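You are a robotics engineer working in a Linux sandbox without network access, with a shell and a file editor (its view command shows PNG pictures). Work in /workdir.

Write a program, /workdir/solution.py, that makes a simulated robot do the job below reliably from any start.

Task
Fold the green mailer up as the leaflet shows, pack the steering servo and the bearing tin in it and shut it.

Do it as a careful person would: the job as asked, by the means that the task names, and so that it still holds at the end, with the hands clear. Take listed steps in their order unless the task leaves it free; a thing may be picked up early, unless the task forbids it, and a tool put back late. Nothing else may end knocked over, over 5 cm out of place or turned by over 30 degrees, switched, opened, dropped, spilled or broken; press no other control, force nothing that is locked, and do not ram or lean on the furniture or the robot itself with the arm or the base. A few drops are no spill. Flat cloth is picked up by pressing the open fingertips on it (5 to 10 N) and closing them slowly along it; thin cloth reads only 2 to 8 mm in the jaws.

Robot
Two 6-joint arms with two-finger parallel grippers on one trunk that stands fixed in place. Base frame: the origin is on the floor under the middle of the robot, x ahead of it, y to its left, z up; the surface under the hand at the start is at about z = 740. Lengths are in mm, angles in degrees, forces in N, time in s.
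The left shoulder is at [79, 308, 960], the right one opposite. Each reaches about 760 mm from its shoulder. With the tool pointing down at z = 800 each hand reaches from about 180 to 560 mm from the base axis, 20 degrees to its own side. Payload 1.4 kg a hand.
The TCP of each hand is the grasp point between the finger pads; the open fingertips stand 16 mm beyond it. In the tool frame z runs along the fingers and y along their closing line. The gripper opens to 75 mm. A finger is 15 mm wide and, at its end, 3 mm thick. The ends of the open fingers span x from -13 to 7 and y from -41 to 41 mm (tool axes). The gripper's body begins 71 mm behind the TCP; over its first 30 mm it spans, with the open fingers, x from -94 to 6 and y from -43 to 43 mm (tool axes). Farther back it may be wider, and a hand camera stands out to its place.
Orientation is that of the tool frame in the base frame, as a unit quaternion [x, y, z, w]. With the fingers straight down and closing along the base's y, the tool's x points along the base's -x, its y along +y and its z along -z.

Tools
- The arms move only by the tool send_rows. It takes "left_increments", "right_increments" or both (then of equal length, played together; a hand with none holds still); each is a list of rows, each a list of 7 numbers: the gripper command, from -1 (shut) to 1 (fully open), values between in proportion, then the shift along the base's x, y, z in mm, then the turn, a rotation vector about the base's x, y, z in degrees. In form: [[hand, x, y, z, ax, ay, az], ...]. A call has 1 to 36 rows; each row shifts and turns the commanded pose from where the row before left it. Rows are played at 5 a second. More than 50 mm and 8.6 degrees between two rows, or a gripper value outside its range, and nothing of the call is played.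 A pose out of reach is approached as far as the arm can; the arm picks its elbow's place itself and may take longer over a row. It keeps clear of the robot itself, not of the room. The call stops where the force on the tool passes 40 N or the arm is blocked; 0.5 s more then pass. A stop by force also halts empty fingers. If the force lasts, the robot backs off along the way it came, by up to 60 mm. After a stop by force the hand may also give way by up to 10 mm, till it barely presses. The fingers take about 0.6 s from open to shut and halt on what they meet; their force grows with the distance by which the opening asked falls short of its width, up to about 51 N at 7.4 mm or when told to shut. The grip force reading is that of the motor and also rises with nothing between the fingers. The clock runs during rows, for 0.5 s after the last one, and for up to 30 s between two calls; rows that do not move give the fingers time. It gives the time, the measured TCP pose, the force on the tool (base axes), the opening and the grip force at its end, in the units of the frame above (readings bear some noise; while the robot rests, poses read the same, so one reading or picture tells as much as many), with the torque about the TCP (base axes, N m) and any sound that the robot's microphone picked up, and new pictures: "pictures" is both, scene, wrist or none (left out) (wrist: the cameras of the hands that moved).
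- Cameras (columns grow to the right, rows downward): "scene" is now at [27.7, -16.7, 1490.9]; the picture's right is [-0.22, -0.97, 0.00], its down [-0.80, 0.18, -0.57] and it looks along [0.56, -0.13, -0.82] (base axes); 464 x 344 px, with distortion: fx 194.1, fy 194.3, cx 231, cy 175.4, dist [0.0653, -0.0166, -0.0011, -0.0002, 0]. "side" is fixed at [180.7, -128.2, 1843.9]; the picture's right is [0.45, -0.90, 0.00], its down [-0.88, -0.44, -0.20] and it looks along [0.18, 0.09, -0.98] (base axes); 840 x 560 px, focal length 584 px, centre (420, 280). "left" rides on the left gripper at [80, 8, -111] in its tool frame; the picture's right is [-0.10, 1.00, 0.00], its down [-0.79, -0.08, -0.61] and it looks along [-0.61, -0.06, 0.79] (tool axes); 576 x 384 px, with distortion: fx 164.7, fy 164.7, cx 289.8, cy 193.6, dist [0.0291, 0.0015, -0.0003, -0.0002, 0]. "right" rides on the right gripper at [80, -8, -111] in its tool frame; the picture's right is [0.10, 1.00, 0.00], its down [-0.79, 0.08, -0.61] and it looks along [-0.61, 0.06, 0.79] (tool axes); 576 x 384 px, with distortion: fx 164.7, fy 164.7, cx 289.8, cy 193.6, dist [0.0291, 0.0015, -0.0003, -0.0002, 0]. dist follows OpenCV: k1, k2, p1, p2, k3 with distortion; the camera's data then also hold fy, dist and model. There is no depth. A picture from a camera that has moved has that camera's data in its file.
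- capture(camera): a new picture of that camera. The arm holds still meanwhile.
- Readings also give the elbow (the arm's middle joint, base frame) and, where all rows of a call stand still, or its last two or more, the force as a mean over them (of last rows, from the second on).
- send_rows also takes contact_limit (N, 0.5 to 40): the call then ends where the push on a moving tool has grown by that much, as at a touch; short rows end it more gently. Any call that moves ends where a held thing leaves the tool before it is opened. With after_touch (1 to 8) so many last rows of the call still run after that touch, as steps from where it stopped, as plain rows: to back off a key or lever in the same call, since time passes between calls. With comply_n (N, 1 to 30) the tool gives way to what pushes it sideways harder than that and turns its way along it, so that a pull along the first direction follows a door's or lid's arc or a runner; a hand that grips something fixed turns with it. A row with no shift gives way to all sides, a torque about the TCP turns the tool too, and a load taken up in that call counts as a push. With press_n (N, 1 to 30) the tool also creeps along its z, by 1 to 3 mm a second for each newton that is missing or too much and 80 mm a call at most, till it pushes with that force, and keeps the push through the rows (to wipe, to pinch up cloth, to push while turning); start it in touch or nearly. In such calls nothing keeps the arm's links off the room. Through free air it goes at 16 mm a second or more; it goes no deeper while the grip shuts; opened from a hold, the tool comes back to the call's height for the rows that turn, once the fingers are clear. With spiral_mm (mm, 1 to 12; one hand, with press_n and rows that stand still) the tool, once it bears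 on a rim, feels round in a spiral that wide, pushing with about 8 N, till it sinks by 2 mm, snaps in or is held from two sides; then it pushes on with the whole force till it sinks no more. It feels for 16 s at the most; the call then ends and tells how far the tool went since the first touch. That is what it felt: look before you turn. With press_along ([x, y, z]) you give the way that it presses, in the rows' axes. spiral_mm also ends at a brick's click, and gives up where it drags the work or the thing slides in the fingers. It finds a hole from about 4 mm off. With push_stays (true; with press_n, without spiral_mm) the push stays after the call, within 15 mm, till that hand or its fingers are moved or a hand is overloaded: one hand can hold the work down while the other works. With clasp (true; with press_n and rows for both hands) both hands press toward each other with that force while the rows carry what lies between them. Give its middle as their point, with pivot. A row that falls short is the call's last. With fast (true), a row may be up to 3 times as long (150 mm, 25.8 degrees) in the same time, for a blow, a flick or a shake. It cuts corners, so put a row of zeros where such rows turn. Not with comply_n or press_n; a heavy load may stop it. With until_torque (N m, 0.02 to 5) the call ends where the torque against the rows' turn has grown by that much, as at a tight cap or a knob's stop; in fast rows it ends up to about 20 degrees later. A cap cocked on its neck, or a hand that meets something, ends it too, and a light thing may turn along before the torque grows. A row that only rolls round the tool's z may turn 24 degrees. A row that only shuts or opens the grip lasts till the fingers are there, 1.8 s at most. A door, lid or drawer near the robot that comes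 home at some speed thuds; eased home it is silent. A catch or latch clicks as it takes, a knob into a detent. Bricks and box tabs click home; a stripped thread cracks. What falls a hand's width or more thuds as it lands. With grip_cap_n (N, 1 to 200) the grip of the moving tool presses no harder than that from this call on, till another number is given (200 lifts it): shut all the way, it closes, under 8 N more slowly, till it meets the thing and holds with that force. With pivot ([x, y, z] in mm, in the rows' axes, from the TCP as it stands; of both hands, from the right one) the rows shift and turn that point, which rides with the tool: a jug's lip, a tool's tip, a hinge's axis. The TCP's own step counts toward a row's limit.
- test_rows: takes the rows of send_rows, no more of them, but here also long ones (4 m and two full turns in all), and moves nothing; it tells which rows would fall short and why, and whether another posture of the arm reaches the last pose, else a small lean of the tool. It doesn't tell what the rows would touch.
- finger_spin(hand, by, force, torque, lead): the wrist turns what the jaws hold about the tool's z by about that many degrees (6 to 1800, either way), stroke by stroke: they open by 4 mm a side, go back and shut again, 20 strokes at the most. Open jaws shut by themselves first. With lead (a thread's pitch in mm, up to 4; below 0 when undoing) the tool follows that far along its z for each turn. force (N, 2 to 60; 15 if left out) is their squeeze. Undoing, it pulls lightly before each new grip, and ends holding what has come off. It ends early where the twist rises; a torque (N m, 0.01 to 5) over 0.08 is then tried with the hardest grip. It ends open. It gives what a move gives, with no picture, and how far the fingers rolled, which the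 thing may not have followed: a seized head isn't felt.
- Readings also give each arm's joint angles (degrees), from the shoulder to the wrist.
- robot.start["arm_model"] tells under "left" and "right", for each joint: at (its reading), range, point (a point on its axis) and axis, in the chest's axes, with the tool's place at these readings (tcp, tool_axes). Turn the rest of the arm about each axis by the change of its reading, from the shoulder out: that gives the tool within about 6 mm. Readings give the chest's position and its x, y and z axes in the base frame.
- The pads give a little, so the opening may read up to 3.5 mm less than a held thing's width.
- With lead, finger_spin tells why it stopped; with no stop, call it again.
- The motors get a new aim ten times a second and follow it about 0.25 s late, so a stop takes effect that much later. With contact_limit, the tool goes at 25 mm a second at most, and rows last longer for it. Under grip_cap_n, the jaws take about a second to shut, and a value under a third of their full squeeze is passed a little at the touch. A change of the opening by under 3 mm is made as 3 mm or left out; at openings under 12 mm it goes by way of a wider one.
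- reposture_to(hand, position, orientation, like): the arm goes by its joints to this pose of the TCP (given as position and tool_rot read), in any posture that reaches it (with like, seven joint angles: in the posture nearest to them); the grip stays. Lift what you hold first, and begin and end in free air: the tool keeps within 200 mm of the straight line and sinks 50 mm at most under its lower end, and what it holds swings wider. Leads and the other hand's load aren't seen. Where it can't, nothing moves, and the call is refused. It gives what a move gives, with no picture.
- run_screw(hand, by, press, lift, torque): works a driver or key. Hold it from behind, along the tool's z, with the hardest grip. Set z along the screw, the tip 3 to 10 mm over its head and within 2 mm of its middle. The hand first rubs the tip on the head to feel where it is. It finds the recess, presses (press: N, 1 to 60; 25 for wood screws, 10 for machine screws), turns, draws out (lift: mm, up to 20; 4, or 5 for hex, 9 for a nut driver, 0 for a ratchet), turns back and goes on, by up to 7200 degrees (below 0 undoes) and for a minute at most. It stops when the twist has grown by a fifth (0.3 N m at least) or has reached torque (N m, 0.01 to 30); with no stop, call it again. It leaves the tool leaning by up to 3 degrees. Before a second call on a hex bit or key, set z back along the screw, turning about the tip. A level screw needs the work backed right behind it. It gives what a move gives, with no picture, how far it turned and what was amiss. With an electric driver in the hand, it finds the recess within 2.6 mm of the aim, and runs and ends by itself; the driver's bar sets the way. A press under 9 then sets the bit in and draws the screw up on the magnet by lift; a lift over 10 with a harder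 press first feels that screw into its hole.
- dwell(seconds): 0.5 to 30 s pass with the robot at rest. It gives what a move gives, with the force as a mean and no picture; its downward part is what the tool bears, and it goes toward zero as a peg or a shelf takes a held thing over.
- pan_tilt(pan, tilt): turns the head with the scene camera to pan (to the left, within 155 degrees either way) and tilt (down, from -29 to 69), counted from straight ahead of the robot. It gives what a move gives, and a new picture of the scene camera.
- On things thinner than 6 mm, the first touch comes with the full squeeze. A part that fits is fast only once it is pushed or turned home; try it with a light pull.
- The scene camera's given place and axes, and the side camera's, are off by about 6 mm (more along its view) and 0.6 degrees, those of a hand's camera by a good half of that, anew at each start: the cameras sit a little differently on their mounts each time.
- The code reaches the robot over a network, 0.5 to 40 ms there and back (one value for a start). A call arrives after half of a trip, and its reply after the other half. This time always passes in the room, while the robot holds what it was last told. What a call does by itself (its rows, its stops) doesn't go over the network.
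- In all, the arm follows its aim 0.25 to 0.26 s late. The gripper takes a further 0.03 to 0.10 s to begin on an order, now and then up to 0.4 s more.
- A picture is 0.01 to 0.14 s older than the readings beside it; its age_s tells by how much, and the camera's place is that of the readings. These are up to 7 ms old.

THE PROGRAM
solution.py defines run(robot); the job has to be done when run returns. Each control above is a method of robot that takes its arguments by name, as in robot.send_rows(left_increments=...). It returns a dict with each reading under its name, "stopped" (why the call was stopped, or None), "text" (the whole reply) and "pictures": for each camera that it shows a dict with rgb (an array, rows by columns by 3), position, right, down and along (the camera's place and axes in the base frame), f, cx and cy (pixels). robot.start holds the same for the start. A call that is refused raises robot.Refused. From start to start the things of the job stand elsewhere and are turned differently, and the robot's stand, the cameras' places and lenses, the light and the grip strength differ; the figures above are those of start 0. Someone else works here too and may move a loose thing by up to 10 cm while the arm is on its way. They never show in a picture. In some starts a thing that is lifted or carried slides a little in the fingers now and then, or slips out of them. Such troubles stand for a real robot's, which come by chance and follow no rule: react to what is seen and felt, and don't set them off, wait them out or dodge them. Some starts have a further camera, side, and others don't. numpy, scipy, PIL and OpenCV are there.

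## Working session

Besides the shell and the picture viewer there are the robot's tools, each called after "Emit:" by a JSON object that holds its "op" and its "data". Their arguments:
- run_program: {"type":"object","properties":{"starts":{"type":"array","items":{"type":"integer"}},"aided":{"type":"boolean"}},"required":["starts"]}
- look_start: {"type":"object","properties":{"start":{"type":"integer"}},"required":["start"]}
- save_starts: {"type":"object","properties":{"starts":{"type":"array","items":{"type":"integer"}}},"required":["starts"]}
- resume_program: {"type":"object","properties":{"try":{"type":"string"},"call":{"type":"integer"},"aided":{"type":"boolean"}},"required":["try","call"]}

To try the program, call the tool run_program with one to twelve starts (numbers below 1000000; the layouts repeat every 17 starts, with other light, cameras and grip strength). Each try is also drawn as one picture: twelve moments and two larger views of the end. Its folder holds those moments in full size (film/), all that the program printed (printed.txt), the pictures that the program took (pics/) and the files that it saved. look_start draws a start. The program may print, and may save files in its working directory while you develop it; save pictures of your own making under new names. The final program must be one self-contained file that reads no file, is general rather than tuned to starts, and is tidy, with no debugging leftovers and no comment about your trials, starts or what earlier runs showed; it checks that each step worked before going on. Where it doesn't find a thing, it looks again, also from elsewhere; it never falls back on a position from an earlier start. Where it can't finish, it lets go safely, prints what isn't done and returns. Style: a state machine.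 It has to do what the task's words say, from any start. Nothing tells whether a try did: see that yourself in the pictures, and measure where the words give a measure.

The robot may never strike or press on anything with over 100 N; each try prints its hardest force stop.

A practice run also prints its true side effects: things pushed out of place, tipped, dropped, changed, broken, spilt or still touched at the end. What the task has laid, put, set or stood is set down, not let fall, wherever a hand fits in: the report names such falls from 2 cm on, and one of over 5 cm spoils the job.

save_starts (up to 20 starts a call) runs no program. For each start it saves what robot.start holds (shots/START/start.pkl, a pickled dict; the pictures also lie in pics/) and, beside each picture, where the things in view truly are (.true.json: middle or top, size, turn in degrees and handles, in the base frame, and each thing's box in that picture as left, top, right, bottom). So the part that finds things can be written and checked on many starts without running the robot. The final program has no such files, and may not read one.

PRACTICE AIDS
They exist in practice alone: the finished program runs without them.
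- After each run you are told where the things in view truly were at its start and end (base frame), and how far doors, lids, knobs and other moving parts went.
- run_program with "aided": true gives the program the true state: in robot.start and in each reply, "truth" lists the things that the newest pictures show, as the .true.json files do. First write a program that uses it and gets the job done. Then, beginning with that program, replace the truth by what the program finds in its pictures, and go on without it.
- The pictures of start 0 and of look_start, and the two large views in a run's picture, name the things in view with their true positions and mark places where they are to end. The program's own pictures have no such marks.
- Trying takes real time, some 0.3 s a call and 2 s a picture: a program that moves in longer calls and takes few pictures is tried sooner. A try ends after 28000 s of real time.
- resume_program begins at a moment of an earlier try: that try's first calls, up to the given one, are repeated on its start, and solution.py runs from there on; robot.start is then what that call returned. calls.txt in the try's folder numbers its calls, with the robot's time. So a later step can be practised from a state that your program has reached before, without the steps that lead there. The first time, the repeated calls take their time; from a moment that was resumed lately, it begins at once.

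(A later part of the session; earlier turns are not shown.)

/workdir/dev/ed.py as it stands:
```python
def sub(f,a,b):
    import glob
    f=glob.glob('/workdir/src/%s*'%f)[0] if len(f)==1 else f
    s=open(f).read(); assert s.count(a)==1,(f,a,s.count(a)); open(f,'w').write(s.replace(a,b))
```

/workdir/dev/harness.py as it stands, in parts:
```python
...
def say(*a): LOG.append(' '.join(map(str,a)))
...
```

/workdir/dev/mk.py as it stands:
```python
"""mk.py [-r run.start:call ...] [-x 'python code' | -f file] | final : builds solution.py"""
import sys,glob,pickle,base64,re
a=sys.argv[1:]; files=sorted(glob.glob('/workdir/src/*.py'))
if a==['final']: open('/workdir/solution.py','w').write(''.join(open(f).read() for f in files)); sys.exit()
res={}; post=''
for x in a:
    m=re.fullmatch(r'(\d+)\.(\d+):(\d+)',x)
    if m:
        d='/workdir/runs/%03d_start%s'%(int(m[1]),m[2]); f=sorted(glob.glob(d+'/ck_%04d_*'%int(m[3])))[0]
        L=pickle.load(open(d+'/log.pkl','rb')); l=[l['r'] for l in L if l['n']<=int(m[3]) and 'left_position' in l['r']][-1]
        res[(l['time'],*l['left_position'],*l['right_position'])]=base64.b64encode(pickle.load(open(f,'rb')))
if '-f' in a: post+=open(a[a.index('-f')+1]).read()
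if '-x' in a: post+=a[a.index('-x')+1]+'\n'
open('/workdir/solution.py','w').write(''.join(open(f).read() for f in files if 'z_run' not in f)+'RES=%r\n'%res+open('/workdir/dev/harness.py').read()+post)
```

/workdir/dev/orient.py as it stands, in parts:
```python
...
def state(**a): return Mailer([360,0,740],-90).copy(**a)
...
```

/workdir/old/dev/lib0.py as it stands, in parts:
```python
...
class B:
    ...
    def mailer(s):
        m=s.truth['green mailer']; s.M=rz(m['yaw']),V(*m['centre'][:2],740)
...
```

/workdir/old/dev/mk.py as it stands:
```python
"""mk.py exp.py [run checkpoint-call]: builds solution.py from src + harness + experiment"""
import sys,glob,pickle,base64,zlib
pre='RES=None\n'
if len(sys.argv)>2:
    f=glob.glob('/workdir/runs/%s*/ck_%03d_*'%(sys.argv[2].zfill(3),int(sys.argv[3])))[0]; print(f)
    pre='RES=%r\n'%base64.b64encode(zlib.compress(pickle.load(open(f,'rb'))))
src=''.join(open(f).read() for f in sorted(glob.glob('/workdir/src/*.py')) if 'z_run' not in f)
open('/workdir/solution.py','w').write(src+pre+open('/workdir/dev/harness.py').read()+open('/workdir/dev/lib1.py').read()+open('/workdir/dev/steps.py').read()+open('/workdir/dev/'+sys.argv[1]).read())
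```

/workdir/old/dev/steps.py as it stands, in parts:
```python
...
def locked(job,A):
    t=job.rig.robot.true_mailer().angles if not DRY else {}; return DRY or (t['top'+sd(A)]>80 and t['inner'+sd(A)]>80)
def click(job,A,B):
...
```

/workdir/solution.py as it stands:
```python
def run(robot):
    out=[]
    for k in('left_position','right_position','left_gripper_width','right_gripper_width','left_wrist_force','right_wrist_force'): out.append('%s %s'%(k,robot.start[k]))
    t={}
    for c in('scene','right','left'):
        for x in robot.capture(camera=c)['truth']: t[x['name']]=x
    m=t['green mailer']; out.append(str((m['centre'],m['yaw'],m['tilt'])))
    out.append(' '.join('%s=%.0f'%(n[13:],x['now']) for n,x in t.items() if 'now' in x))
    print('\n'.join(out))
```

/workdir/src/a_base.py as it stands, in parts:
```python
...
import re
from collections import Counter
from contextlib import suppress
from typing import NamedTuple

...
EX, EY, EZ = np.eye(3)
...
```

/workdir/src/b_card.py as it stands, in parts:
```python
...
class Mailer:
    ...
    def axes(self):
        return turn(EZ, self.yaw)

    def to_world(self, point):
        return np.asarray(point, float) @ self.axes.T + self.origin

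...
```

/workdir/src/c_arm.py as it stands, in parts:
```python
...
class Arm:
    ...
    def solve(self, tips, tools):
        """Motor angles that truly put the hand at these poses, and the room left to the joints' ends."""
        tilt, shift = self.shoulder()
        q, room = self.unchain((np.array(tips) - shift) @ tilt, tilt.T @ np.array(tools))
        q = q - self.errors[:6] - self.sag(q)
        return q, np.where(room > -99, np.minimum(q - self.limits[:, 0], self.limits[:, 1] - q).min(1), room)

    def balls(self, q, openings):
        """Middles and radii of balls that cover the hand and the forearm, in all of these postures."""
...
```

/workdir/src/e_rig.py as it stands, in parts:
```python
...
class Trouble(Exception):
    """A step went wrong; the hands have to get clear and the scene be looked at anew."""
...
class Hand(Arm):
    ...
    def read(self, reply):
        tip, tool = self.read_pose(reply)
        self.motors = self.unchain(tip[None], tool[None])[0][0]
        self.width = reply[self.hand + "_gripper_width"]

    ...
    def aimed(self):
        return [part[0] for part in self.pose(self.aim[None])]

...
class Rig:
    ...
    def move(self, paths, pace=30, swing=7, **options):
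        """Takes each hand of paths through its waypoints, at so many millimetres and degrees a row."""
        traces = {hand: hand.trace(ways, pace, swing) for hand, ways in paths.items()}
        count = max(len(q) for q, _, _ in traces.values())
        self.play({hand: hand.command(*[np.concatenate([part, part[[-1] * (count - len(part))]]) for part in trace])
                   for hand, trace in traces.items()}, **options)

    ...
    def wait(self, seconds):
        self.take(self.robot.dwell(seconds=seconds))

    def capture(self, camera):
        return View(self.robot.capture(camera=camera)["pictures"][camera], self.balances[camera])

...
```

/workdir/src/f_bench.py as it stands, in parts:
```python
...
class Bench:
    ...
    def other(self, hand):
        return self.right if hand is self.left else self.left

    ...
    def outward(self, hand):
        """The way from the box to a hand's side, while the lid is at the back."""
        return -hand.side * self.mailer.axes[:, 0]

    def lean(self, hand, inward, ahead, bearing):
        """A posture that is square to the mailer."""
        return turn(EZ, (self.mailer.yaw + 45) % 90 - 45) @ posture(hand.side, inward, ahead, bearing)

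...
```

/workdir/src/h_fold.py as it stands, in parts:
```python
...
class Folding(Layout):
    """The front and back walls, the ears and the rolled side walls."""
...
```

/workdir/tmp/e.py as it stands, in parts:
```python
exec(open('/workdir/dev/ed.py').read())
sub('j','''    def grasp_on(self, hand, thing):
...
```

```bash
cd /workdir
sed -n 1,200p src/c_arm.py; sed -n 20,200p src/e_rig.py
```

```text
# ------------------------------------------------------------------ the arms

JOINTS = [0, 1, 3, 4, 5, 6]  # the readings that belong to joints that move
SOFTNESS = np.degrees(1 / vec(80, 80, 80, 15, 15, 10))  # degrees that a motor gives for each N m
FLEX = vec(0.04, 0.04, 0.04, 0.6, 0.5, 0.6)  # and the joint beyond the motor
DEADBAND = vec(0.33, 1.05, 0.7, 0.7, 0.74, 0.58)  # degrees that a joint trails by friction
JITTER = vec(0.12, 0.18, 0.22, 0.25, 0.25, 0.5)  # misses too small to mend
BACKLASH = vec(0.2, 0.08, 0.04, 0.07, 0.07, 0.09)
JOINT_PACE = 18  # degrees a row that a joint keeps up with
TIP = vec(-1, 0, 16)  # midway between the fingertips, in the tool frame
CAMERA = vec(87, 0, -136)  # the middle of the hand camera's housing, from TIP
WRIST = vec(-43, 0, -256)
STAND, STAND_TOP = 170, 895  # how far ahead the robot's own stand reaches, and how high with some margin
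SIDE = 500  # how far to its side a hand goes of its own accord; the table may end at a wall
# Balls, from TIP, that cover a finger and the hand's body: x, y, z and radius.
FINGER = np.array([(0, 2, -4, 7), (-6, 3, -16, 13), (-14, 5, -31, 15),
                   (-36, 7, -46, 15), (-5, 7, -50, 14), (-66, 10, -62, 15)])
PALM = np.array([(x, y, -85, 24) for x in (-75, -43, -11) for y in (-27, 27)]
                + [(-43, 0, -130, 35), (35, 0, -142, 18), (*CAMERA, 33)])

# How an arm truly stands: joint offsets, sag of joints 2, 4 and 5, shift and tilt of the
# shoulder, shift and turn of the hand's camera. What is expected, and how far it may be off.
ERRORS_EXPECTED = vec(*[0] * 6, 0.07, 0.35, -0.45, 0, 0, 0, 0, -0.2, *[0] * 6)
ERRORS_SPREAD = vec(1, 1, 1, 4, 3, 4, 0.03, 0.2, 0.2, 20, 4, 4, 0.15, 0.2, 3, 3, 3, 0.3, 0.3, 0.3)


def turns(axis, degrees):
    """The matrices of many turns about one unit axis."""
    k, a = skew(axis), np.radians(degrees)[:, None, None]
    return np.eye(3) + np.sin(a) * k + (1 - np.cos(a)) * (k @ k)


class Arm:
    """Kinematics of one arm. Joint angles come as rows; poses are those of TIP."""

    def __init__(self, hand, start):
        model, chest = start["arm_model"][hand], vec(*start["chest position"])
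        self.hand = hand
        self.at = vec(*model["at"])[JOINTS]
        self.limits = np.array(model["range"])[JOINTS]
        self.points = np.array(model["point"])[JOINTS] + chest
        self.axes = [unit(a) for a in np.array(model["axis"])[JOINTS]]
        self.tool = Rotation.from_matrix(np.transpose(model["tool_axes"])).as_matrix()
        self.tip = model["tcp"] + chest + self.tool @ TIP
        tip, axes = self.read_pose(start)
        camera = View(start["pictures"][hand])
        self.mount = axes.T @ (camera.position - tip), axes.T @ camera.axes
        self.errors = ERRORS_EXPECTED.copy()

    def read_pose(self, reply):
        axes = Rotation.from_quat(reply[self.hand + "_tool_rot"]).as_matrix()
        return reply[self.hand + "_position"] + axes @ TIP, axes

    def chain(self, q):
        """Tip, tool axes, and each joint's place and axis for an arm without errors."""
        rot, shift = np.tile(np.eye(3), (len(q), 1, 1)), np.zeros((len(q), 3))
        places, axes = [], []
        for point, axis, angle in zip(self.points, self.axes, (q - self.at).T):
            places.append(rot @ point + shift)
            axes.append(rot @ axis)
            rot = rot @ turns(axis, angle)
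            shift = places[-1] - rot @ point
        return rot @ self.tip + shift, rot @ self.tool, np.stack(places, 1), np.stack(axes, 1)

    def unchain(self, tips, tools):
        """Joint angles for poses of an arm without errors, and the room left to the joints' ends."""
        q = np.tile(vec(0, 35, 85, 55, 90, 0), (len(tips), 1))
        out = tips - 150 * tools[:, :, 2] - self.points[0]
        q[:, 0] = np.degrees(np.arctan2(out[:, 1], out[:, 0])) * self.axes[0][2]
        for _ in range(60):
            tip, tool, places, axes = self.chain(q)
            miss = np.hstack([tips - tip, 200 * np.radians(to_rotvec(tools @ tool.transpose(0, 2, 1)))])
            if abs(miss).max() < 0.01:
                break
            jac = np.concatenate([np.cross(axes, tip[:, None] - places), 200 * axes], 2)
            normal = jac @ jac.transpose(0, 2, 1) + 25 * np.eye(6)
            step = np.degrees(np.linalg.solve(normal, jac @ miss[..., None]))[..., 0]
            q += step / np.maximum(1, abs(step).max(1, keepdims=True) / 20)
        q[:, 5] = wrap(q[:, 5])
        room = np.minimum(q - self.limits[:, 0], self.limits[:, 1] - q).min(1)
        return q, np.where(abs(miss).max(1) < 0.5, room, -99)

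    def sag(self, q):
        """How far the arm's own weight bends each joint."""
        tip, tool, places, axes = self.chain(q)
        middles = np.concatenate([(places[:, 1:5] + places[:, 2:]) / 2, (tip + tool @ vec(-40, 0, -106))[:, None]], 1)
        weights = vec(1.5, 1, 0.45, 0.4, 0.7)[:, None] * -9.81e-3 * EZ
        bent = np.zeros_like(q)
        for j, give in zip((1, 3, 4), self.errors[6:9]):
            moment = np.cross(middles[:, j - 1:] - places[:, j, None], weights[j - 1:]).sum(1)
            bent[:, j] = give * (moment * axes[:, j]).sum(1)
        return bent

    def shoulder(self):
        tilt = from_rotvec([*self.errors[12:14], 0])
        return tilt, self.errors[9:12] + self.points[0] - tilt @ self.points[0]

    def pose(self, q):
        """Where the hand truly is at these motor angles."""
        tip, tool, _, _ = self.chain(q + self.errors[:6] + self.sag(q))
        tilt, shift = self.shoulder()
        return tip @ tilt.T + shift, tilt @ tool

    def camera(self, q):
        """Where the hand's camera truly is at these motor angles."""
        tip, tool = self.pose(q)
        return tip + tool @ (self.mount[0] + self.errors[14:17]), tool @ from_rotvec(self.errors[17:]) @ self.mount[1]

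    def solve(self, tips, tools):
        """Motor angles that truly put the hand at these poses, and the room left to the joints' ends."""
        tilt, shift = self.shoulder()
        q, room = self.unchain((np.array(tips) - shift) @ tilt, tilt.T @ np.array(tools))
        q = q - self.errors[:6] - self.sag(q)
        return q, np.where(room > -99, np.minimum(q - self.limits[:, 0], self.limits[:, 1] - q).min(1), room)

    def balls(self, q, openings):
        """Middles and radii of balls that cover the hand and the forearm, in all of these postures."""
        (tips, tools), places = self.pose(q), self.chain(q)[2]
        fingers = [(FINGER[:, :3] + openings[:, None, None] / 2 * EY) * vec(1, s, 1) for s in (1, -1)]
        own = np.concatenate([*fingers, np.tile(PALM[:, :3], (len(q), 1, 1))], 1)
        forearm = np.linspace(places[:, 3], places[:, 2], 6, axis=1)
        middles = np.concatenate([tips[:, None] + own @ tools.transpose(0, 2, 1), places[:, 4:], forearm], 1)
        return middles.reshape(-1, 3), np.tile(np.r_[FINGER[:, 3], FINGER[:, 3], PALM[:, 3], 36, 32, [44] * 6], len(q))

    def torques(self, q, loads):
        """What each joint has to exert, in N m, for the tip to exert these forces and moments."""
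        tip, _, places, axes = self.chain(q)
        return (np.concatenate([np.cross(axes, tip[:, None] - places), axes], 2) @ loads[..., None])[..., 0] / 1000



class Hand(Arm):
    """An arm with what it was last told. Commands lead the aim by the joints' friction and by the push."""

    def __init__(self, hand, start):
        super().__init__(hand, start)
        self.side, self.mark = (1, "L") if hand == "left" else (-1, "R")
        self.usual_lead = np.zeros(6)
        self.opening = start[hand + "_gripper_width"]
        self.read(start)
        self.halt(start)
        self.drop_aim()

    def halt(self, reply):
        """Takes the pose that is read for the one commanded, as the robot does after a stop."""
        self.sent = self.read_pose(reply)

    def drop_aim(self):
        """Gives up the way that was planned, and aims at where the hand is."""
        self.heading, self.lead, self.push = np.zeros(6), np.zeros(6), np.zeros(6)
        self.aim = self.motors.copy()

    def read(self, reply):
        tip, tool = self.read_pose(reply)
        self.motors = self.unchain(tip[None], tool[None])[0][0]
        self.width = reply[self.hand + "_gripper_width"]

    @property
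    def angles(self):
        """The joints' angles beyond the motors' play and flex."""
        return self.motors - BACKLASH * self.heading - FLEX * self.torques(self.motors[None], self.push[None])[0]

    def now(self):
        return [part[0] for part in self.pose(self.angles[None])]

    def aimed(self):
        return [part[0] for part in self.pose(self.aim[None])]

    def miss(self):
        """How far the fingertips are from their aim."""
        return self.now()[0] - self.aimed()[0]

    def reaches(self, ways, room=2):
        return self.solve([w.tip for w in ways], [w.tool for w in ways])[1].min() > room

    def eased(self, tip, tool, opening=None):
        """A waypoint in free air, moved off the stand and the wall, and turned as far as the arm needs to reach it."""
        camera, wrist = tip + tool @ CAMERA, tip + tool @ WRIST
        tip = tip + max(0, STAND + 55 - camera[0]) * (camera[2] < STAND_TOP + 75) * EX
        tip = tip - max(0, max(self.side * camera[1], self.side * wrist[1]) + 40 - SIDE) * self.side * EY
        reach = (tip - self.points[0]) * vec(1, 1, 0)
        to_easiest = to_rotvec(frame(unit(reach) * norm(reach / 620) ** 2 - EZ, -reach) @ tool.T)
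        tools = [turn(np.cross(reach, EZ), angle) @ tool for angle in range(0, 25, 4)]
        tools += [from_rotvec(share * to_easiest) @ tool for share in np.linspace(0.1, 1, 10)]
        room = self.solve([tip] * len(tools), tools)[1]
        return Way(tip, tools[np.minimum(room, 7).argmax()], opening)

    def trace(self, ways, pace, swing):
        """Joint angles, opening and push for each row of a way through these waypoints.

        Where a joint would come to its end, the fingers lean a little away from the shoulder."""
        (tip, tool), opening, push, steps = self.aimed(), self.opening, self.push, []
        for way in ways:
            shift = np.zeros(3) if way.tip is None else way.tip - tip
            twist = np.zeros(3) if way.tool is None else to_rotvec(way.tool @ tool.T)
            widen = 0 if way.opening is None else way.opening - opening
            press = np.zeros(6) if way.push is None else np.pad(way.push, (0, 6 - len(way.push))) - push
            needed = max(norm(shift) / pace, norm(twist) / swing, abs(widen) / 25, norm(press[:3]) / 5)
            rows = way.rows or int(needed) + 1
            for share in np.arange(1, rows + 1) / rows:
                steps.append((tip + share * shift, from_rotvec(share * twist) @ tool,
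                              opening + share * widen, push + share * press))
            tip, tool, opening, push = steps[-1]
        tips, tools, openings, pushes = map(np.array, zip(*steps))
        q, room = self.solve(tips, tools)
        for _ in range(6):
            tight = room < 1
            if tight.any():
                tools[tight] = [turn(np.cross(tip - self.points[0], EZ), 2) for tip in tips[tight]] @ tools[tight]
                q[tight], room[tight] = self.solve(tips[tight], tools[tight])
        if room.min() < 0:
            raise Trouble(f"the {self.hand} hand can't reach {tips[room.argmin()].round()}")
        travel = np.diff([self.aim, *q], axis=0)
        splits = abs(travel).max(1).astype(int) // JOINT_PACE + 1
        q = self.aim + np.repeat(travel / splits[:, None], splits, 0).cumsum(0)
        return q, np.repeat(openings, splits), np.repeat(pushes, splits, 0)

    def command(self, q, openings, pushes):
        """The poses to command for the joints to go along q."""
        leads = []
        for target in q:
            travel = target - self.aim
            self.heading = np.clip(self.heading + travel / 0.2, -1, 1)
            self.lead = self.usual_lead + (self.lead - self.usual_lead) * np.exp(-abs(travel) / 3)
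            self.aim = target
            leads.append(self.lead + (DEADBAND + BACKLASH) * self.heading)
        commanded = q + leads + (SOFTNESS + FLEX) * self.torques(q, pushes)
        commanded = np.clip(commanded, self.limits[:, 0] + 0.7, self.limits[:, 1] - 0.7)
        self.opening, self.push = openings[-1], pushes[-1]
        return list(zip(*self.chain(commanded)[:2], openings))

    def rows(self, poses):
        """Rows for send_rows that lead through these commanded poses."""
        rows = []
        for tip, tool, opening in poses:
            shift = tip - self.sent[0] - (tool - self.sent[1]) @ TIP
            rows.append([np.clip(opening / 37.5 - 1, -1, 1), *shift, *to_rotvec(tool @ self.sent[1].T)])
            self.sent = tip, tool
        return rows

    def take_back(self, rows):
        """Undoes the last rows that were made for it, since the robot hasn't played them."""
        for row in rows[::-1]:
            tip, tool = self.sent
            before = from_rotvec(-row[4:]) @ tool
            self.sent = tip - row[1:4] + (before - tool) @ TIP, before

    def mend(self):
        """Changes the leads so that each joint makes up what it lacks of its aim."""
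        lack = self.aim - self.angles
        lacking = abs(lack) > JITTER
        self.usual_lead += 0.15 * lack * (abs(self.heading) > 0.9)
        self.lead += lack * np.where(np.sign(lack) * self.heading > 0.9, 1, 0.7) * lacking
        self.heading = np.where(lacking, np.sign(lack), self.heading)


class Rig:
    """Both hands, the cameras and the microphone."""

    def __init__(self, robot):
        self.robot = robot
        self.hands = [Hand(name, robot.start) for name in HANDS]
        self.balances = {camera: View(picture).white_balance() for camera, picture in robot.start["pictures"].items()}
        self.scene_camera, self.heard = None, ""

    def take(self, reply):
        """Notes a reply's readings and sounds. A stop is trouble."""
        self.heard += str(reply.get("heard", ""))
        for hand in self.hands:
            hand.read(reply)
        if reply["stopped"]:
            for hand in self.hands:
                hand.halt(reply)
            self.abandon(reply["stopped"])

    def abandon(self, reason):
        for hand in self.hands:
            hand.drop_aim()
        raise Trouble(reason)

    def move(self, paths, pace=30, swing=7, **options):
        """Takes each hand of paths through its waypoints, at so many millimetres and degrees a row."""
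        traces = {hand: hand.trace(ways, pace, swing) for hand, ways in paths.items()}
        count = max(len(q) for q, _, _ in traces.values())
        self.play({hand: hand.command(*[np.concatenate([part, part[[-1] * (count - len(part))]]) for part in trace])
                   for hand, trace in traces.items()}, **options)

    def play(self, plans, **options):
        """Sends commanded poses, and goes on after a call that has ended early for a harmless reason.

        Card that gives way in the jaws ends a call as a lost load does, and so does a row that falls a little short."""
        rows = np.array([hand.rows(poses) for hand, poses in plans.items()])
        splits = np.maximum(norm(rows[..., 1:4], axis=2) / 49, norm(rows[..., 4:], axis=2) / 8.4).max(0).astype(int) + 1
        rows[..., 1:] /= splits[:, None]
        rows, sources = np.repeat(rows, splits, 1), np.repeat(np.arange(len(splits)), splits)
        for first in range(0, len(sources), 36):
            parts = {hand.hand + "_increments": part[first:first + 36].tolist() for hand, part in zip(plans, rows)}
            reply = self.robot.send_rows(**parts, **options)
            if "left the tool" in (reply["stopped"] or ""):
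                row = re.search(r"row (\d+)", reply["stopped"])
                played = sources[min(first + int(row[1]) - 1, len(sources) - 1)] if row else -1
                self.hold_again(reply, plans)
                return self.play({hand: poses[played:] for hand, poses in plans.items()}, **options)
            self.take(reply)
            if any("out of reach" in key for key in reply):
                played = sources[first + self.fall_short(reply, dict(zip(plans, rows[:, first:])))] + 1
                if played < len(splits):
                    self.play({hand: poses[played:] for hand, poses in plans.items()}, **options)
                return

    def hold_again(self, reply, moving):
```

```bash
cd /workdir; cat > tmp/x.py <<'E'
TRACE=('click_side',)
STOP=lambda job: job.state[0]!='make_side'
def click_side(self, hand):
    m = self.mailer; out=self.outward(hand); holder=self.other(hand)
    def astride(width, height, opening, push=0, rows=2, ahead=30, y=-8):
        return Way(m.to_world([-hand.side * (92.2 - width / 2), y, height]), self.lean(hand, 0, ahead, 0), opening, -push * EZ, rows)
    self.rig.heard = ""
    self.rig.move({hand:[astride(28, 22, 28), astride(20, 22, 20), astride(10, 22, 0), Way(rows=5)]}, grip_cap_n=FULL_GRIP)
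    self.go(hand,Way(opening=16,rows=1),Way(rows=3))
    for a in (45,50,55,60):
        w=astride(10,15,0,ahead=a,y=35); q,room=hand.solve([w.tip],[w.tool]); say(a,q.round(),room.round(),hand.balls(q,vec(10.))[0][20].round())
    self.go(hand,astride(12,28,16,ahead=50,y=35,rows=8),Way(rows=2))
    self.go(hand,astride(10,24,0,ahead=50,y=35),Way(rows=6))
    self.rig.robot.capture(camera='scene')
    for h in (18,12,6):
        self.go(hand,astride(10,h,0,15,3,50,35),Way(rows=2),grip_cap_n=8)
    self.go(hand,astride(10,6,0,24,3,50,35),Way(rows=2))
    self.rig.wait(8)
    self.go(hand,Way(rows=1))
Folding.click_side=click_side
E
python3 dev/mk.py 135.6001:463 -f tmp/x.py
```

```text
(no output)
```

Emit:
{"op": "resume_program", "data": {"try": "135_start6001", "call": 463, "aided": true}}

```text
start 6001: the program ran to its end; ended at 957 s after 35 calls; force stops 0; side effects: px mailer right side is still touched; px mailer right inner is still touched; px mailer right roll is still touched; picture: runs/141_start6001/film.png
truly, at the start (base frame, mm): green mailer middle [383.0, -140.0, 741.0], turned -120.0 degrees; steering servo middle [473.0, 240.0, 750.0], turned -125.0 degrees; green mailer inside top [386.0, -142.0, 743.0], turned -120.0 degrees; bearing tin middle [466.0, -376.0, 748.0], turned -86.0 degrees; green mailer right outer wall middle [323.0, -244.0, 741.0], turned to -0.0 degrees (shut 90.0, open 0.0); green mailer right wall top middle [306.0, -273.0, 741.0], turned to 0.0 degrees (shut 90.0, open 0.0); green mailer right inner wall middle [290.0, -301.0, 741.0], turned to 0.0 degrees (shut 90.0, open 0.0); green mailer right front ear middle [256.0, -195.0, 741.0], turned to -0.0 degrees (shut 90.0, open 0.0); green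 mailer right back ear middle [399.0, -277.0, 741.0], turned to 0.0 degrees (shut 90.0, open 0.0); green mailer front wall middle [310.0, -98.0, 741.0], turned to 0.0 degrees (shut 90.0, open 0.0); green mailer back wall middle [455.0, -182.0, 741.0], turned to -0.0 degrees (shut 90.0, open 0.0); green mailer right lid wing middle [476.0, -310.0, 741.0], turned to 0.0 degrees (shut 90.0, open 0.0); green mailer lid middle [526.0, -222.0, 741.0], turned to -0.0 degrees (shut 90.0, open 0.0); green mailer left outer wall middle [443.0, -35.0, 741.0], turned to -0.0 degrees (shut 90.0, open 0.0); green mailer left front ear middle [367.0, -3.0, 741.0], turned to -0.0 degrees (shut 90.0, open 0.0); green mailer left back ear middle [509.0, -84.0, 741.0], turned to 0.0 degrees (shut 90.0, open 0.0)
truly, at the end (base frame, mm): green mailer middle [410.0, 2.0, 742.0], turned -86.0 degrees; steering servo middle [406.0, 438.0, 750.0], turned -178.0 degrees; green mailer inside top [414.0, 3.0, 744.0], turned -86.0 degrees; bearing tin middle [408.0, -433.0, 748.0], turned -146.0 degrees; green mailer right inner wall middle [415.0, -82.0, 771.0], turned to 88.6 degrees (shut 90.0, open 0.0); green mailer right outer wall middle [416.0, -88.0, 771.0], turned to 90.3 degrees (shut 90.0, open 0.0); green mailer right back ear middle [446.0, -83.0, 770.0], turned to 89.8 degrees (shut 90.0, open 0.0); green mailer right wall top middle [415.0, -85.0, 800.0], turned to 91.8 degrees (shut 90.0, open 0.0); green mailer right front ear middle [385.0, -87.0, 770.0], turned to 89.8 degrees (shut 90.0, open 0.0); green mailer left wall top middle [404.0, 89.0, 802.0], turned to 83.0 degrees (shut 90.0, open 0.0); green mailer left inner wall middle [404.0, 86.0, 774.0], turned to 96.3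 degrees (shut 90.0, open 0.0); green mailer left outer wall middle [404.0, 93.0, 773.0], turned to 89.6 degrees (shut 90.0, open 0.0); green mailer right lid wing middle [465.0, -96.0, 853.0], turned to 0.1 degrees (shut 90.0, open 0.0); green mailer front wall middle [355.0, -1.0, 771.0], turned to 88.9 degrees (shut 90.0, open 0.0); green mailer back wall middle [464.0, 6.0, 772.0], turned to 89.3 degrees (shut 90.0, open 0.0); green mailer left lid wing middle [451.0, 105.0, 855.0], turned to 1.3 degrees (shut 90.0, open 0.0)
truly, parts that move: green mailer right outer wall turns from 90 (shut) to 0 (open) degrees: -0 at the start, -0 to 90.5 on the way, 90.3 at the end; green mailer right wall top turns from 90 (shut) to 0 (open) degrees: 0 at the start, 0 to 91.8 on the way, 91.8 at the end; green mailer right inner wall turns from 90 (shut) to 0 (open) degrees: 0 at the start, 0 to 122 on the way, 88.6 at the end; green mailer right front ear turns from 90 (shut) to 0 (open) degrees: -0 at the start, -0 to 90 on the way, 89.8 at the end; green mailer right back ear turns from 90 (shut) to 0 (open) degrees: 0 at the start, 0 to 90 on the way, 89.8 at the end; green mailer front wall turns from 90 (shut) to 0 (open) degrees: 0 at the start, 0 to 89.9 on the way, 88.9 at the end; green mailer back wall turns from 90 (shut) to 0 (open) degrees: -0 at the start, -0 to 89.3 on the way, 89.3 at the end; green mailer right lid wing turns from 90 (shut) to 0 (open) degrees: 0 at the start, 0 to 0.1 on the way, 0.1 at the end
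498 END inspect
```

```bash
cd /workdir; cut -c1-330 runs/141_*/log.txt
```

```text
463 make_side right
     (401,2) -90 e(-0,3) -0.7 TILT5 oR=41(-5) tR=31(+50) iR=71(-50)
      481 click_side:6  R(88,-8,24) e(0,0,2) r(0,0,1) F(-3,2,-1) w16 oR=90 tR=54 iR=117 feR=90 beR=90 (407,0) -89 t3
45 [[ 38.  31. 129. -22. 114.  30.]] [46.] [279. -87. 790.]
50 [[ 40.  31. 133. -31. 118.  29.]] [42.] [277. -87. 776.]
55 [[ 41.  33. 137. -41. 121.  28.]] [38.] [276. -87. 762.]
60 [[ 43.  36. 140. -52. 124.  26.]] [35.] [276. -87. 748.]
      483 click_side:9  R(87,25,22) e(0,-10,-6) r(-2,-0,1) F(-1,-1,2) w16 front=88 tR=51 iR=121 (409,2) -87 t3
      485 click_side:10  R(90,26,22) e(3,-9,-2) r(-2,-1,1) F(2,-2,4) w8 tR=57 (409,2) -87 t3
      488 click_side:13  R(86,29,18) e(-1,-6,0) r(-1,-1,1) F(1,-2,23) w9 tR=64 iR=116 (410,2) -87 t0
      490 click_side:13  R(87,29,15) e(-1,-6,3) r(-1,-1,1) F(-1,-6,28) w9 front=86 tR=72 iR=109 (410,2) -87 t0
      492 click_side:13  R(87,29,12) e(0,-6,7) r(-0,-1,1) F(0,-7,30) w9 tR=80 iR=100 (410,2) -87 t0
    493 heard click, click
      494 click_side:14  R(87,27,10) e(-1,-8,4) r(-0,-0,1) F(-0,-7,37) w9 tR=83 iR=97 (410,2) -87 t0
      497 click_side:16  R(86,28,9) e(-1,-7,4) r(-0,-1,1) F(-1,-6,37) w9 tR=92 iR=89 (410,2) -87 t0
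498 END inspect
```

```bash
cd /workdir
head -20 src/a_base.py; python3 - <<'E'
exec(open('/workdir/dev/ed.py').read())
s=open('/workdir/src/h_fold.py').read()
a=s.index("    def click_side(self, hand):")
s=s[:a]+'''    def astride(self, hand, width, height, opening, push=0, rows=2, ahead=30):
        """A waypoint with a jaw on either side of the double wall, which is so wide between them."""
        place = [-hand.side * (92.2 - width / 2), np.interp(ahead, [30, 50], [-8, 35]), height]
        return Way(self.mailer.to_world(place), self.lean(hand, 0, ahead, 0), opening, -push * EZ, rows)

    def click_side(self, hand):
        """Squeezes the double wall, then slides down it with a light grip till its tabs click."""
        way, self.rig.heard = partial(self.astride, hand), ""
        self.go(hand, way(28, 22, 28), way(20, 22, 20), way(10, 22, 0), Way(rows=5), grip_cap_n=FULL_GRIP)
        if hand.width < 5:
            raise Trouble(f"the {hand.hand} side wall isn't in the jaws")
        for grip in (8, 9, 12):
            self.go(hand, way(10, 22, 0, 10), way(10, 12, 0, min(2 * grip, 20), rows=6), Way(rows=2), grip_cap_n=grip)
            if self.rig.heard.count("click") >= 2:
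                break
            self.go(hand, way(10, 16, 0), Way(opening=15, rows=1), Way(rows=4), way(12, 24, 15))
            self.go(hand, way(10, 22, 0), Way(rows=6))
        else:
            self.press_side(hand)
        if "click" in self.rig.heard:
            self.locked.add(hand)
        self.go(hand, way(10, 22, 0), way(10, 24, 35), Way(rows=2))
        clear = hand.aimed()[0] + 62 * EZ - 15 * self.mailer.axes[:, 1]
        aside = clear + 110 * self.outward(hand) + 18 * EZ
        self.go(hand, Way(clear), Way(aside, self.lean(hand, 15, 15, 0)), grip_cap_n=FULL_GRIP)

    def press_side(self, hand):
        """Lays the hand over till its body bears on the double wall's top, and presses that down."""
        way = partial(self.astride, hand, ahead=50)
        self.go(hand, Way(opening=16, rows=1), Way(rows=3), way(12, 28, 16, rows=8), Way(rows=2), grip_cap_n=FULL_GRIP)
        self.go(hand, way(10, 24, 0), Way(rows=6))
        for height, push in ((16, 14), (10, 14), (5, 14), (2, 16), (2, 19)):
            self.go(hand, way(10, height, 0, push, rows=3), Way(rows=2), grip_cap_n=8)
            self.rig.wait(6)
            if self.rig.heard.count("click") >= 2:
                break
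        self.go(hand, Way(push=RELAXED, rows=4), Way(opening=16, rows=1), Way(rows=4), way(12, 28, 16),
                self.astride(hand, 12, 24, 16, rows=8))

'''
open('/workdir/src/h_fold.py','w').write(s)
E
grep -n "partial" src/*.py | head -3; sed -n 1,75p src/k_job.py
```

```text
"""Folds the green mailer up as its leaflet shows, packs the steering servo and the bearing tin, and shuts it.

The program keeps a model of the mailer (its place and the angle of each crease) and fits it to the pictures.
The flat blank also serves as the target that shows how the soft arms truly stand. A state machine, Job, looks
at the mailer after every step and goes on with the first thing that is still to do:

    learn         find the blank and the things; calibrate the arms and the scene camera
    clear         put the things where the blank won't sweep over them
    slide, spin   lay the blank sideways before the robot
    crack_front, fold_front, crack_back, raise_back, shift, fold_back
                  stand the front and back walls up, and turn the lid to the back
    fold_ears     fold the four ears in
    make_side     raise each side wall, roll it over the ears and click it home
    fold_wing     fold the lid's wings
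    pack          set each thing down in the box
    crack_tuck, shut
                  bend the tuck flap in and shut the lid
    recover, seek, set_upright, open_lid, press_lid
                  get back on course after trouble

src/h_fold.py:252:        way, self.rig.heard = partial(self.astride, hand), ""
src/h_fold.py:273:        way = partial(self.astride, hand, ahead=50)
# ------------------------------------------------------------------ the state machine

class Job(Packing):
    """A state is the name of a method with its arguments.

        learn -> inspect -> a step -> inspect -> ... -> done
        any state, on trouble -> recover -> inspect
        any state, once its tries are used up -> give_up

    The state inspect checks in new pictures what the last step has done, and picks the next one by that."""

    USUAL_TRIES = 4
    TRIES = dict(slide=10, spin=5, crack_front=8, shift=10, seek=8, clear=6, pack=6, inspect=150, recover=25)

    def __init__(self, robot):
        super().__init__(robot)
        self.state, self.tries = ("learn",), Counter()
        self.troubles = (Trouble, robot.Refused, ValueError)  # the last from a fit or a path that has no solution

    def run(self):
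        while self.state[0] not in ("done", "give_up"):
            self.state = self.step(*self.state)
        self.finish()

    def step(self, name, *arguments):
        """Runs a state and gives the next one."""
        key = (name, *[a for a in arguments if isinstance(a, (Hand, Thing))])
        self.tries[key] += 1
        if self.tries[key] > self.TRIES.get(name, self.USUAL_TRIES):
            return "give_up", name
        try:
            return getattr(self, name)(*arguments) or ("inspect",)
        except self.troubles as trouble:
            print(f"{name}: {trouble}")
            return ("recover",)

    def let_go(self):
        """Sets down what is held and gets the hands clear. One that grips a wall keeps the box down till the last."""
        if self.held:
            self.put_back()
        holders = [hand for hand in self.hands if 1 < hand.width < 5]
        try:
            self.leave([hand for hand in self.hands if hand not in holders])
        finally:
            self.leave(holders)

    def leave(self, hands):
        """Opens the jaws of these hands off what they grip, and parks them."""
        if hands:
            self.rig.move({hand: [Way(push=RELAXED), Way(opening=min(hand.width + 14, 75) * (hand.width > 1), rows=3)]
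                           for hand in hands}, grip_cap_n=FULL_GRIP)
            self.park(*hands)

    def finish(self):
        """Gets the hands clear and tells how far the job has got."""
        for _ in range(self.USUAL_TRIES):
            try:
                self.let_go()
                break
            except self.troubles as trouble:
                print(f"letting go: {trouble}")
        if self.state[0] == "done":
            print("The mailer is folded, packed and shut.")
            return
        undone = ["folding the box"] * (len(self.locked) < 2)
        undone += [f"packing the {thing.name}" for thing in self.things if thing not in self.packed]
        print(f"Gave up at the step {self.state[1]}. Not done: {', '.join(undone + ['shutting the lid'])}.")

    def recover(self):
        """Lets go and finds the mailer again from afar."""
        self.upset = True
        self.let_go()
        self.rig.agree()
        if self.table is None:
            return ("learn",)
```

```bash
cd /workdir; sed -n 20,36p src/a_base.py; python3 - <<'E'
exec(open('/workdir/dev/ed.py').read())
sub('a','from collections import Counter\n','from collections import Counter\nfrom functools import partial\n')
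E
cat > tmp/x.py <<'E'
TRACE=('click_side','press_side')
STOP=lambda job: job.state[0]=='fold_wing'
def patch(job):
    Folding.right_back=lambda self,hand: None
E
python3 dev/mk.py 130.6001:319 -f tmp/x.py
```

```text
Lengths are in mm, angles in degrees and forces in N.
"""
import re
from collections import Counter
from contextlib import suppress
from typing import NamedTuple

import cv2
import numpy as np
from numpy.linalg import norm
from scipy.optimize import least_squares
from scipy.spatial import cKDTree
from scipy.spatial.transform import Rotation

HANDS = ("left", "right")
EX, EY, EZ = np.eye(3)
```

Emit:
{"op": "resume_program", "data": {"try": "130_start6001", "call": 319, "aided": true}}

```text
start 6001: the program ran to its end; ended at 881 s after 109 calls; force stops 0; side effects: none; picture: runs/142_start6001/film.png
truly, at the start (base frame, mm): green mailer middle [383.0, -140.0, 741.0], turned -120.0 degrees; steering servo middle [473.0, 240.0, 750.0], turned -125.0 degrees; green mailer inside top [386.0, -142.0, 743.0], turned -120.0 degrees; bearing tin middle [466.0, -376.0, 748.0], turned -86.0 degrees; green mailer right outer wall middle [323.0, -244.0, 741.0], turned to -0.0 degrees (shut 90.0, open 0.0); green mailer right wall top middle [306.0, -273.0, 741.0], turned to 0.0 degrees (shut 90.0, open 0.0); green mailer right inner wall middle [290.0, -301.0, 741.0], turned to 0.0 degrees (shut 90.0, open 0.0); green mailer right front ear middle [256.0, -195.0, 741.0], turned to -0.0 degrees (shut 90.0, open 0.0); green mailer right back ear middle [399.0, -277.0, 741.0], turned to 0.0 degrees (shut 90.0, open 0.0); green mailer front wall middle [310.0, -98.0, 741.0], turned to 0.0 degrees (shut 90.0, open 0.0); green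 mailer back wall middle [455.0, -182.0, 741.0], turned to -0.0 degrees (shut 90.0, open 0.0); green mailer right lid wing middle [476.0, -310.0, 741.0], turned to 0.0 degrees (shut 90.0, open 0.0); green mailer lid middle [526.0, -222.0, 741.0], turned to -0.0 degrees (shut 90.0, open 0.0); green mailer left outer wall middle [443.0, -35.0, 741.0], turned to -0.0 degrees (shut 90.0, open 0.0); green mailer left front ear middle [367.0, -3.0, 741.0], turned to -0.0 degrees (shut 90.0, open 0.0); green mailer left back ear middle [509.0, -84.0, 741.0], turned to 0.0 degrees (shut 90.0, open 0.0)
truly, at the end (base frame, mm): green mailer middle [396.0, -2.0, 741.0], turned -89.0 degrees; steering servo middle [406.0, 438.0, 750.0], turned -178.0 degrees; green mailer inside top [400.0, -2.0, 743.0], turned -89.0 degrees; bearing tin middle [408.0, -433.0, 748.0], turned -146.0 degrees; green mailer right lid wing middle [447.0, -102.0, 853.0], turned to 0.1 degrees (shut 90.0, open 0.0); green mailer left lid wing middle [444.0, 100.0, 853.0], turned to 1.0 degrees (shut 90.0, open 0.0); green mailer left wall top middle [395.0, 86.0, 801.0], turned to 85.2 degrees (shut 90.0, open 0.0); green mailer right wall top middle [397.0, -90.0, 801.0], turned to 86.6 degrees (shut 90.0, open 0.0); green mailer left outer wall middle [395.0, 89.0, 771.0], turned to 89.5 degrees (shut 90.0, open 0.0); green mailer left front ear middle [364.0, 85.0, 770.0], turned to 89.5 degrees (shut 90.0, open 0.0); green mailer left inner wall middle [395.0, 82.0, 772.0], turned to 94.1 degrees (shut 90.0, open 0.0); green mailer right back ear middle [428.0, -89.0, 770.0], turned to 89.5 degrees (shut 90.0, open 0.0); green mailer left back ear middle [426.0, 86.0, 770.0], turned to 89.5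 degrees (shut 90.0, open 0.0); green mailer right outer wall middle [397.0, -93.0, 771.0], turned to 89.5 degrees (shut 90.0, open 0.0); green mailer right inner wall middle [397.0, -86.0, 772.0], turned to 92.7 degrees (shut 90.0, open 0.0); green mailer right front ear middle [367.0, -90.0, 770.0], turned to 89.5 degrees (shut 90.0, open 0.0)
truly, parts that move: green mailer right outer wall turns from 90 (shut) to 0 (open) degrees: -0 at the start, -0 to 90.5 on the way, 89.5 at the end; green mailer right wall top turns from 90 (shut) to 0 (open) degrees: 0 at the start, 0 to 88.2 on the way, 86.6 at the end; green mailer right inner wall turns from 90 (shut) to 0 (open) degrees: 0 at the start, -0.1 to 124.6 on the way, 92.7 at the end; green mailer right front ear turns from 90 (shut) to 0 (open) degrees: -0 at the start, -0 to 91.9 on the way, 89.5 at the end; green mailer right back ear turns from 90 (shut) to 0 (open) degrees: 0 at the start, 0 to 98.5 on the way, 89.5 at the end; green mailer front wall turns from 90 (shut) to 0 (open) degrees: 0 at the start, 0 to 91.5 on the way, 89.1 at the end; green mailer back wall turns from 90 (shut) to 0 (open) degrees: -0 at the start, -0 to 89.3 on the way, 89.3 at the end; green mailer right lid wing turns from 90 (shut) to 0 (open) degrees: 0 at the start, 0 to 0.1 on the way, 0.1 at the end
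428 END fold_wing
```

```bash
cd /workdir; cut -c1-230 runs/142_*/log.txt
```

```text
319 make_side right
     (394,2) -89 e(2,2) -0.7  front=85(-0) oR=20(+1)
      348 click_side:3  R(89,-6,29) e(1,2,7) r(0,0,0) F(-1,0,3) w9 back=74 oR=90 tR=53 iR=125 feR=90 beR=90 (398,1) -88 t0
      350 click_side:7  R(80,-4,16) e(-8,4,4) r(1,2,1) F(-0,-2,21) w23 tR=49 iR=113 (398,1) -88 t0
      352 click_side:10  R(82,-6,21) e(-4,3,-3) r(-0,2,0) F(-1,1,-7) w25 front=88 back=76 (397,1) -88 t3
      354 click_side:11  R(83,-6,21) e(-4,2,-1) r(-0,2,0) F(-3,2,-2) w25 (397,1) -88 t3
      356 click_side:7  R(81,-8,5) e(-6,-0,-7) r(-0,2,0) F(-2,1,16) w24 front=85 (396,0) -89 t0
      358 click_side:10  R(88,-13,15) e(2,-5,-9) r(-1,0,0) F(0,1,-7) w23 front=92 back=78 tR=51 oL=2 (394,-5) -90 t7
      360 click_side:11  R(91,-13,15) e(4,-4,-7) r(-1,-0,0) F(-1,2,-2) w17 iR=120 (394,-5) -90 t7
      362 click_side:7  R(91,-13,5) e(3,-5,-7) r(-1,0,0) F(-0,-1,22) w13 front=86 tR=54 iR=122 (394,-5) -90 t0
      364 click_side:10  R(92,-12,18) e(6,-4,-6) r(-1,0,0) F(-0,1,-4) w15 front=90 back=80 (394,-5) -90 t5
      366 click_side:11  R(94,-12,18) e(7,-4,-4) r(-1,-1,0) F(0,1,0) w9 tR=58 (395,-5) -89 t5
      368 press_side:3  R(91,23,18) e(5,-12,-10) r(-3,-1,1) F(1,-1,2) w16 front=85 tR=51 (399,-2) -87 t0
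      370 press_side:4  R(94,25,18) e(7,-10,-6) r(-2,-1,0) F(2,-3,5) w8 tR=57 (399,-2) -87 t0
      372 press_side:6  R(90,27,17) e(3,-7,1) r(-1,-1,1) F(2,-7,27) w9 tR=60 iR=119 (400,-1) -87 t0
      375 press_side:6  R(91,27,13) e(4,-8,3) r(-1,-1,0) F(2,-9,32) w9 back=82 tR=67 iR=112 (400,-1) -87 t0
    377 heard click, click
      378 press_side:6  R(91,28,12) e(3,-7,7) r(-0,-1,0) F(2,-11,35) w9 back=85 tR=81 iR=99 (400,-1) -87 t0
      381 press_side:10  R(89,-1,26) e(3,7,2) r(2,-0,-0) F(2,0,-2) w16 front=89 back=88 tR=88 iR=91 (400,-1) -87 t4
      383 click_side:16  R(90,-8,23) e(3,-0,-1) r(-0,-0,-0) F(-1,-0,-2) w35 (400,-1) -87 t4
      385 click_side:19  R(202,-14,107) e(5,9,3) r(2,-1,-2) F(1,-4,1) w35 (400,-2) -87 t4
     (394,-4) -88 e(-0,0) -0.0  tR=87(-6) iR=92(+7)
390 make_side left
     (392,-3) -89 e(-1,1) -0.5 TILT2 tR=87(-6) iR=93(+6) oL=21(-0)
      417 click_side:3  L(-86,-5,27) e(1,3,5) r(1,-0,0) F(4,2,0) w8 front=87 oL=90 tL=70 iL=110 feL=90 beL=90 (398,-2) -90 t1
    418 heard click, click
      419 click_side:7  L(-84,-5,7) e(3,3,-5) r(1,-1,-0) F(1,-0,14) w9 tL=85 iL=95 (398,-2) -89 t0
      421 click_side:16  L(-89,-11,21) e(-2,-3,-3) r(-0,0,-0) F(-1,-1,-3) w35 front=89 (397,-2) -89 t3
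      423 click_side:19  L(-201,-18,104) e(-4,5,0) r(1,1,2) F(-1,-4,-1) w35 (397,-2) -89 t3
     (392,-3) -89 e(0,1) -0.6  tR=87(-6) iR=93(+6)
428 END fold_wing
```

```bash
cd /workdir; grep -n "wrist_force\|\.force\b" src/*.py; grep -n "def wait" -A6 src/*.py; python3 - <<'E'
exec(open('/workdir/dev/ed.py').read())
sub('e','''        self.width = reply[self.hand + "_gripper_width"]
''','''        self.width = reply[self.hand + "_gripper_width"]
        self.strain = norm(reply[self.hand + "_wrist_force"])
''')
sub('h','''        way = partial(self.astride, hand, ahead=50)
''','''        way, height = partial(self.astride, hand, ahead=50), 16
''')
sub('h','''        for height, push in ((16, 14), (10, 14), (5, 14), (2, 16), (2, 19)):
            self.go(hand, way(10, height, 0, push, rows=3), Way(rows=2), grip_cap_n=8)
            self.rig.wait(6)
            if self.rig.heard.count("click") >= 2:
                break
''','''        for _ in range(10):
            self.go(hand, way(10, height, 0, 14, rows=3), Way(rows=2), grip_cap_n=8)
            self.rig.wait(5)
            if self.rig.heard.count("click") >= 2:
                break
            height -= 3 * (hand.strain < 34)
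''')
E
cat > tmp/x.py <<'E'
TRACE=('press_side',)
STOP=lambda job: job.state[0]=='fold_wing'
def patch(job):
    Folding.right_back=lambda self,hand: None
    def click_side(self, hand):
        way, self.rig.heard = partial(self.astride, hand), ""
        self.go(hand, way(28, 22, 28), way(20, 22, 20), way(10, 22, 0), Way(rows=5), grip_cap_n=FULL_GRIP)
        self.press_side(hand)
        if "click" in self.rig.heard:
            self.locked.add(hand)
        self.go(hand, way(10, 22, 0), way(10, 24, 35), Way(rows=2))
        clear = hand.aimed()[0] + 62 * EZ - 15 * self.mailer.axes[:, 1]
        aside = clear + 110 * self.outward(hand) + 18 * EZ
        self.go(hand, Way(clear), Way(aside, self.lean(hand, 15, 15, 0)), grip_cap_n=FULL_GRIP)
    Folding.click_side=click_side
E
python3 dev/mk.py 130.6001:319 -f tmp/x.py
```

```text
src/e_rig.py:245:    def wait(self, seconds):
src/e_rig.py-246-        self.take(self.robot.dwell(seconds=seconds))
src/e_rig.py-247-
src/e_rig.py-248-    def capture(self, camera):
src/e_rig.py-249-        return View(self.robot.capture(camera=camera)["pictures"][camera], self.balances[camera])
src/e_rig.py-250-
src/e_rig.py-251-    def look(self, hand):
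```

Emit:
{"op": "resume_program", "data": {"try": "130_start6001", "call": 319, "aided": true}}

```text
start 6001: the program ran to its end; ended at 1026 s after 172 calls; force stops 0; side effects: none; picture: runs/143_start6001/film.png
truly, at the start (base frame, mm): green mailer middle [383.0, -140.0, 741.0], turned -120.0 degrees; steering servo middle [473.0, 240.0, 750.0], turned -125.0 degrees; green mailer inside top [386.0, -142.0, 743.0], turned -120.0 degrees; bearing tin middle [466.0, -376.0, 748.0], turned -86.0 degrees; green mailer right outer wall middle [323.0, -244.0, 741.0], turned to -0.0 degrees (shut 90.0, open 0.0); green mailer right wall top middle [306.0, -273.0, 741.0], turned to 0.0 degrees (shut 90.0, open 0.0); green mailer right inner wall middle [290.0, -301.0, 741.0], turned to 0.0 degrees (shut 90.0, open 0.0); green mailer right front ear middle [256.0, -195.0, 741.0], turned to -0.0 degrees (shut 90.0, open 0.0); green mailer right back ear middle [399.0, -277.0, 741.0], turned to 0.0 degrees (shut 90.0, open 0.0); green mailer front wall middle [310.0, -98.0, 741.0], turned to 0.0 degrees (shut 90.0, open 0.0); green mailer back wall middle [455.0, -182.0, 741.0], turned to -0.0 degrees (shut 90.0, open 0.0); green mailer right lid wing middle [476.0, -310.0, 741.0], turned to 0.0 degrees (shut 90.0, open 0.0); green mailer lid middle [526.0, -222.0, 741.0], turned to -0.0 degrees (shut 90.0, open 0.0); green mailer left outer wall middle [443.0, -35.0, 741.0], turned to -0.0 degrees (shut 90.0, open 0.0); green mailer left front ear middle [367.0, -3.0, 741.0], turned to -0.0 degrees (shut 90.0, open 0.0); green mailer left back ear middle [509.0, -84.0, 741.0], turned to 0.0 degrees (shut 90.0, open 0.0)
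truly, at the end (base frame, mm): green mailer middle [399.0, 4.0, 741.0], turned -89.0 degrees; steering servo middle [406.0, 438.0, 750.0], turned -178.0 degrees; green mailer inside top [403.0, 4.0, 743.0], turned -89.0 degrees; bearing tin middle [408.0, -433.0, 748.0], turned -146.0 degrees; green mailer right lid wing middle [450.0, -96.0, 853.0], turned to 0.1 degrees (shut 90.0, open 0.0); green mailer left lid wing middle [445.0, 106.0, 853.0], turned to 0.9 degrees (shut 90.0, open 0.0); green mailer left wall top middle [396.0, 91.0, 801.0], turned to 83.6 degrees (shut 90.0, open 0.0); green mailer left outer wall middle [396.0, 95.0, 771.0], turned to 89.6 degrees (shut 90.0, open 0.0); green mailer left front ear middle [366.0, 91.0, 770.0], turned to 89.5 degrees (shut 90.0, open 0.0); green mailer right wall top middle [401.0, -84.0, 801.0], turned to 79.8 degrees (shut 90.0, open 0.0); green mailer left inner wall middle [397.0, 88.0, 772.0], turned to 95.6 degrees (shut 90.0, open 0.0); green mailer left back ear middle [427.0, 92.0, 770.0], turned to 89.5 degrees (shut 90.0, open 0.0); green mailer right back ear middle [431.0, -83.0, 770.0], turned to 89.5 degrees (shut 90.0, open 0.0); green mailer right outer wall middle [401.0, -87.0, 771.0], turned to 89.6 degrees (shut 90.0, open 0.0); green mailer right inner wall middle [401.0, -80.0, 773.0], turned to 99.4 degrees (shut 90.0, open 0.0); green mailer right front ear middle [370.0, -85.0, 770.0], turned to 89.5 degrees (shut 90.0, open 0.0)
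truly, parts that move: green mailer right outer wall turns from 90 (shut) to 0 (open) degrees: -0 at the start, -0 to 90.5 on the way, 89.6 at the end; green mailer right wall top turns from 90 (shut) to 0 (open) degrees: 0 at the start, 0 to 80.2 on the way, 79.8 at the end; green mailer right inner wall turns from 90 (shut) to 0 (open) degrees: 0 at the start, -0.1 to 124.5 on the way, 99.4 at the end; green mailer right front ear turns from 90 (shut) to 0 (open) degrees: -0 at the start, -0 to 91.1 on the way, 89.5 at the end; green mailer right back ear turns from 90 (shut) to 0 (open) degrees: 0 at the start, 0 to 98.1 on the way, 89.5 at the end; green mailer front wall turns from 90 (shut) to 0 (open) degrees: 0 at the start, 0 to 89.6 on the way, 89.5 at the end; green mailer back wall turns from 90 (shut) to 0 (open) degrees: -0 at the start, -0 to 89.3 on the way, 89.3 at the end; green mailer right lid wing turns from 90 (shut) to 0 (open) degrees: 0 at the start, 0 to 0.1 on the way, 0.1 at the end
491 END fold_wing
```

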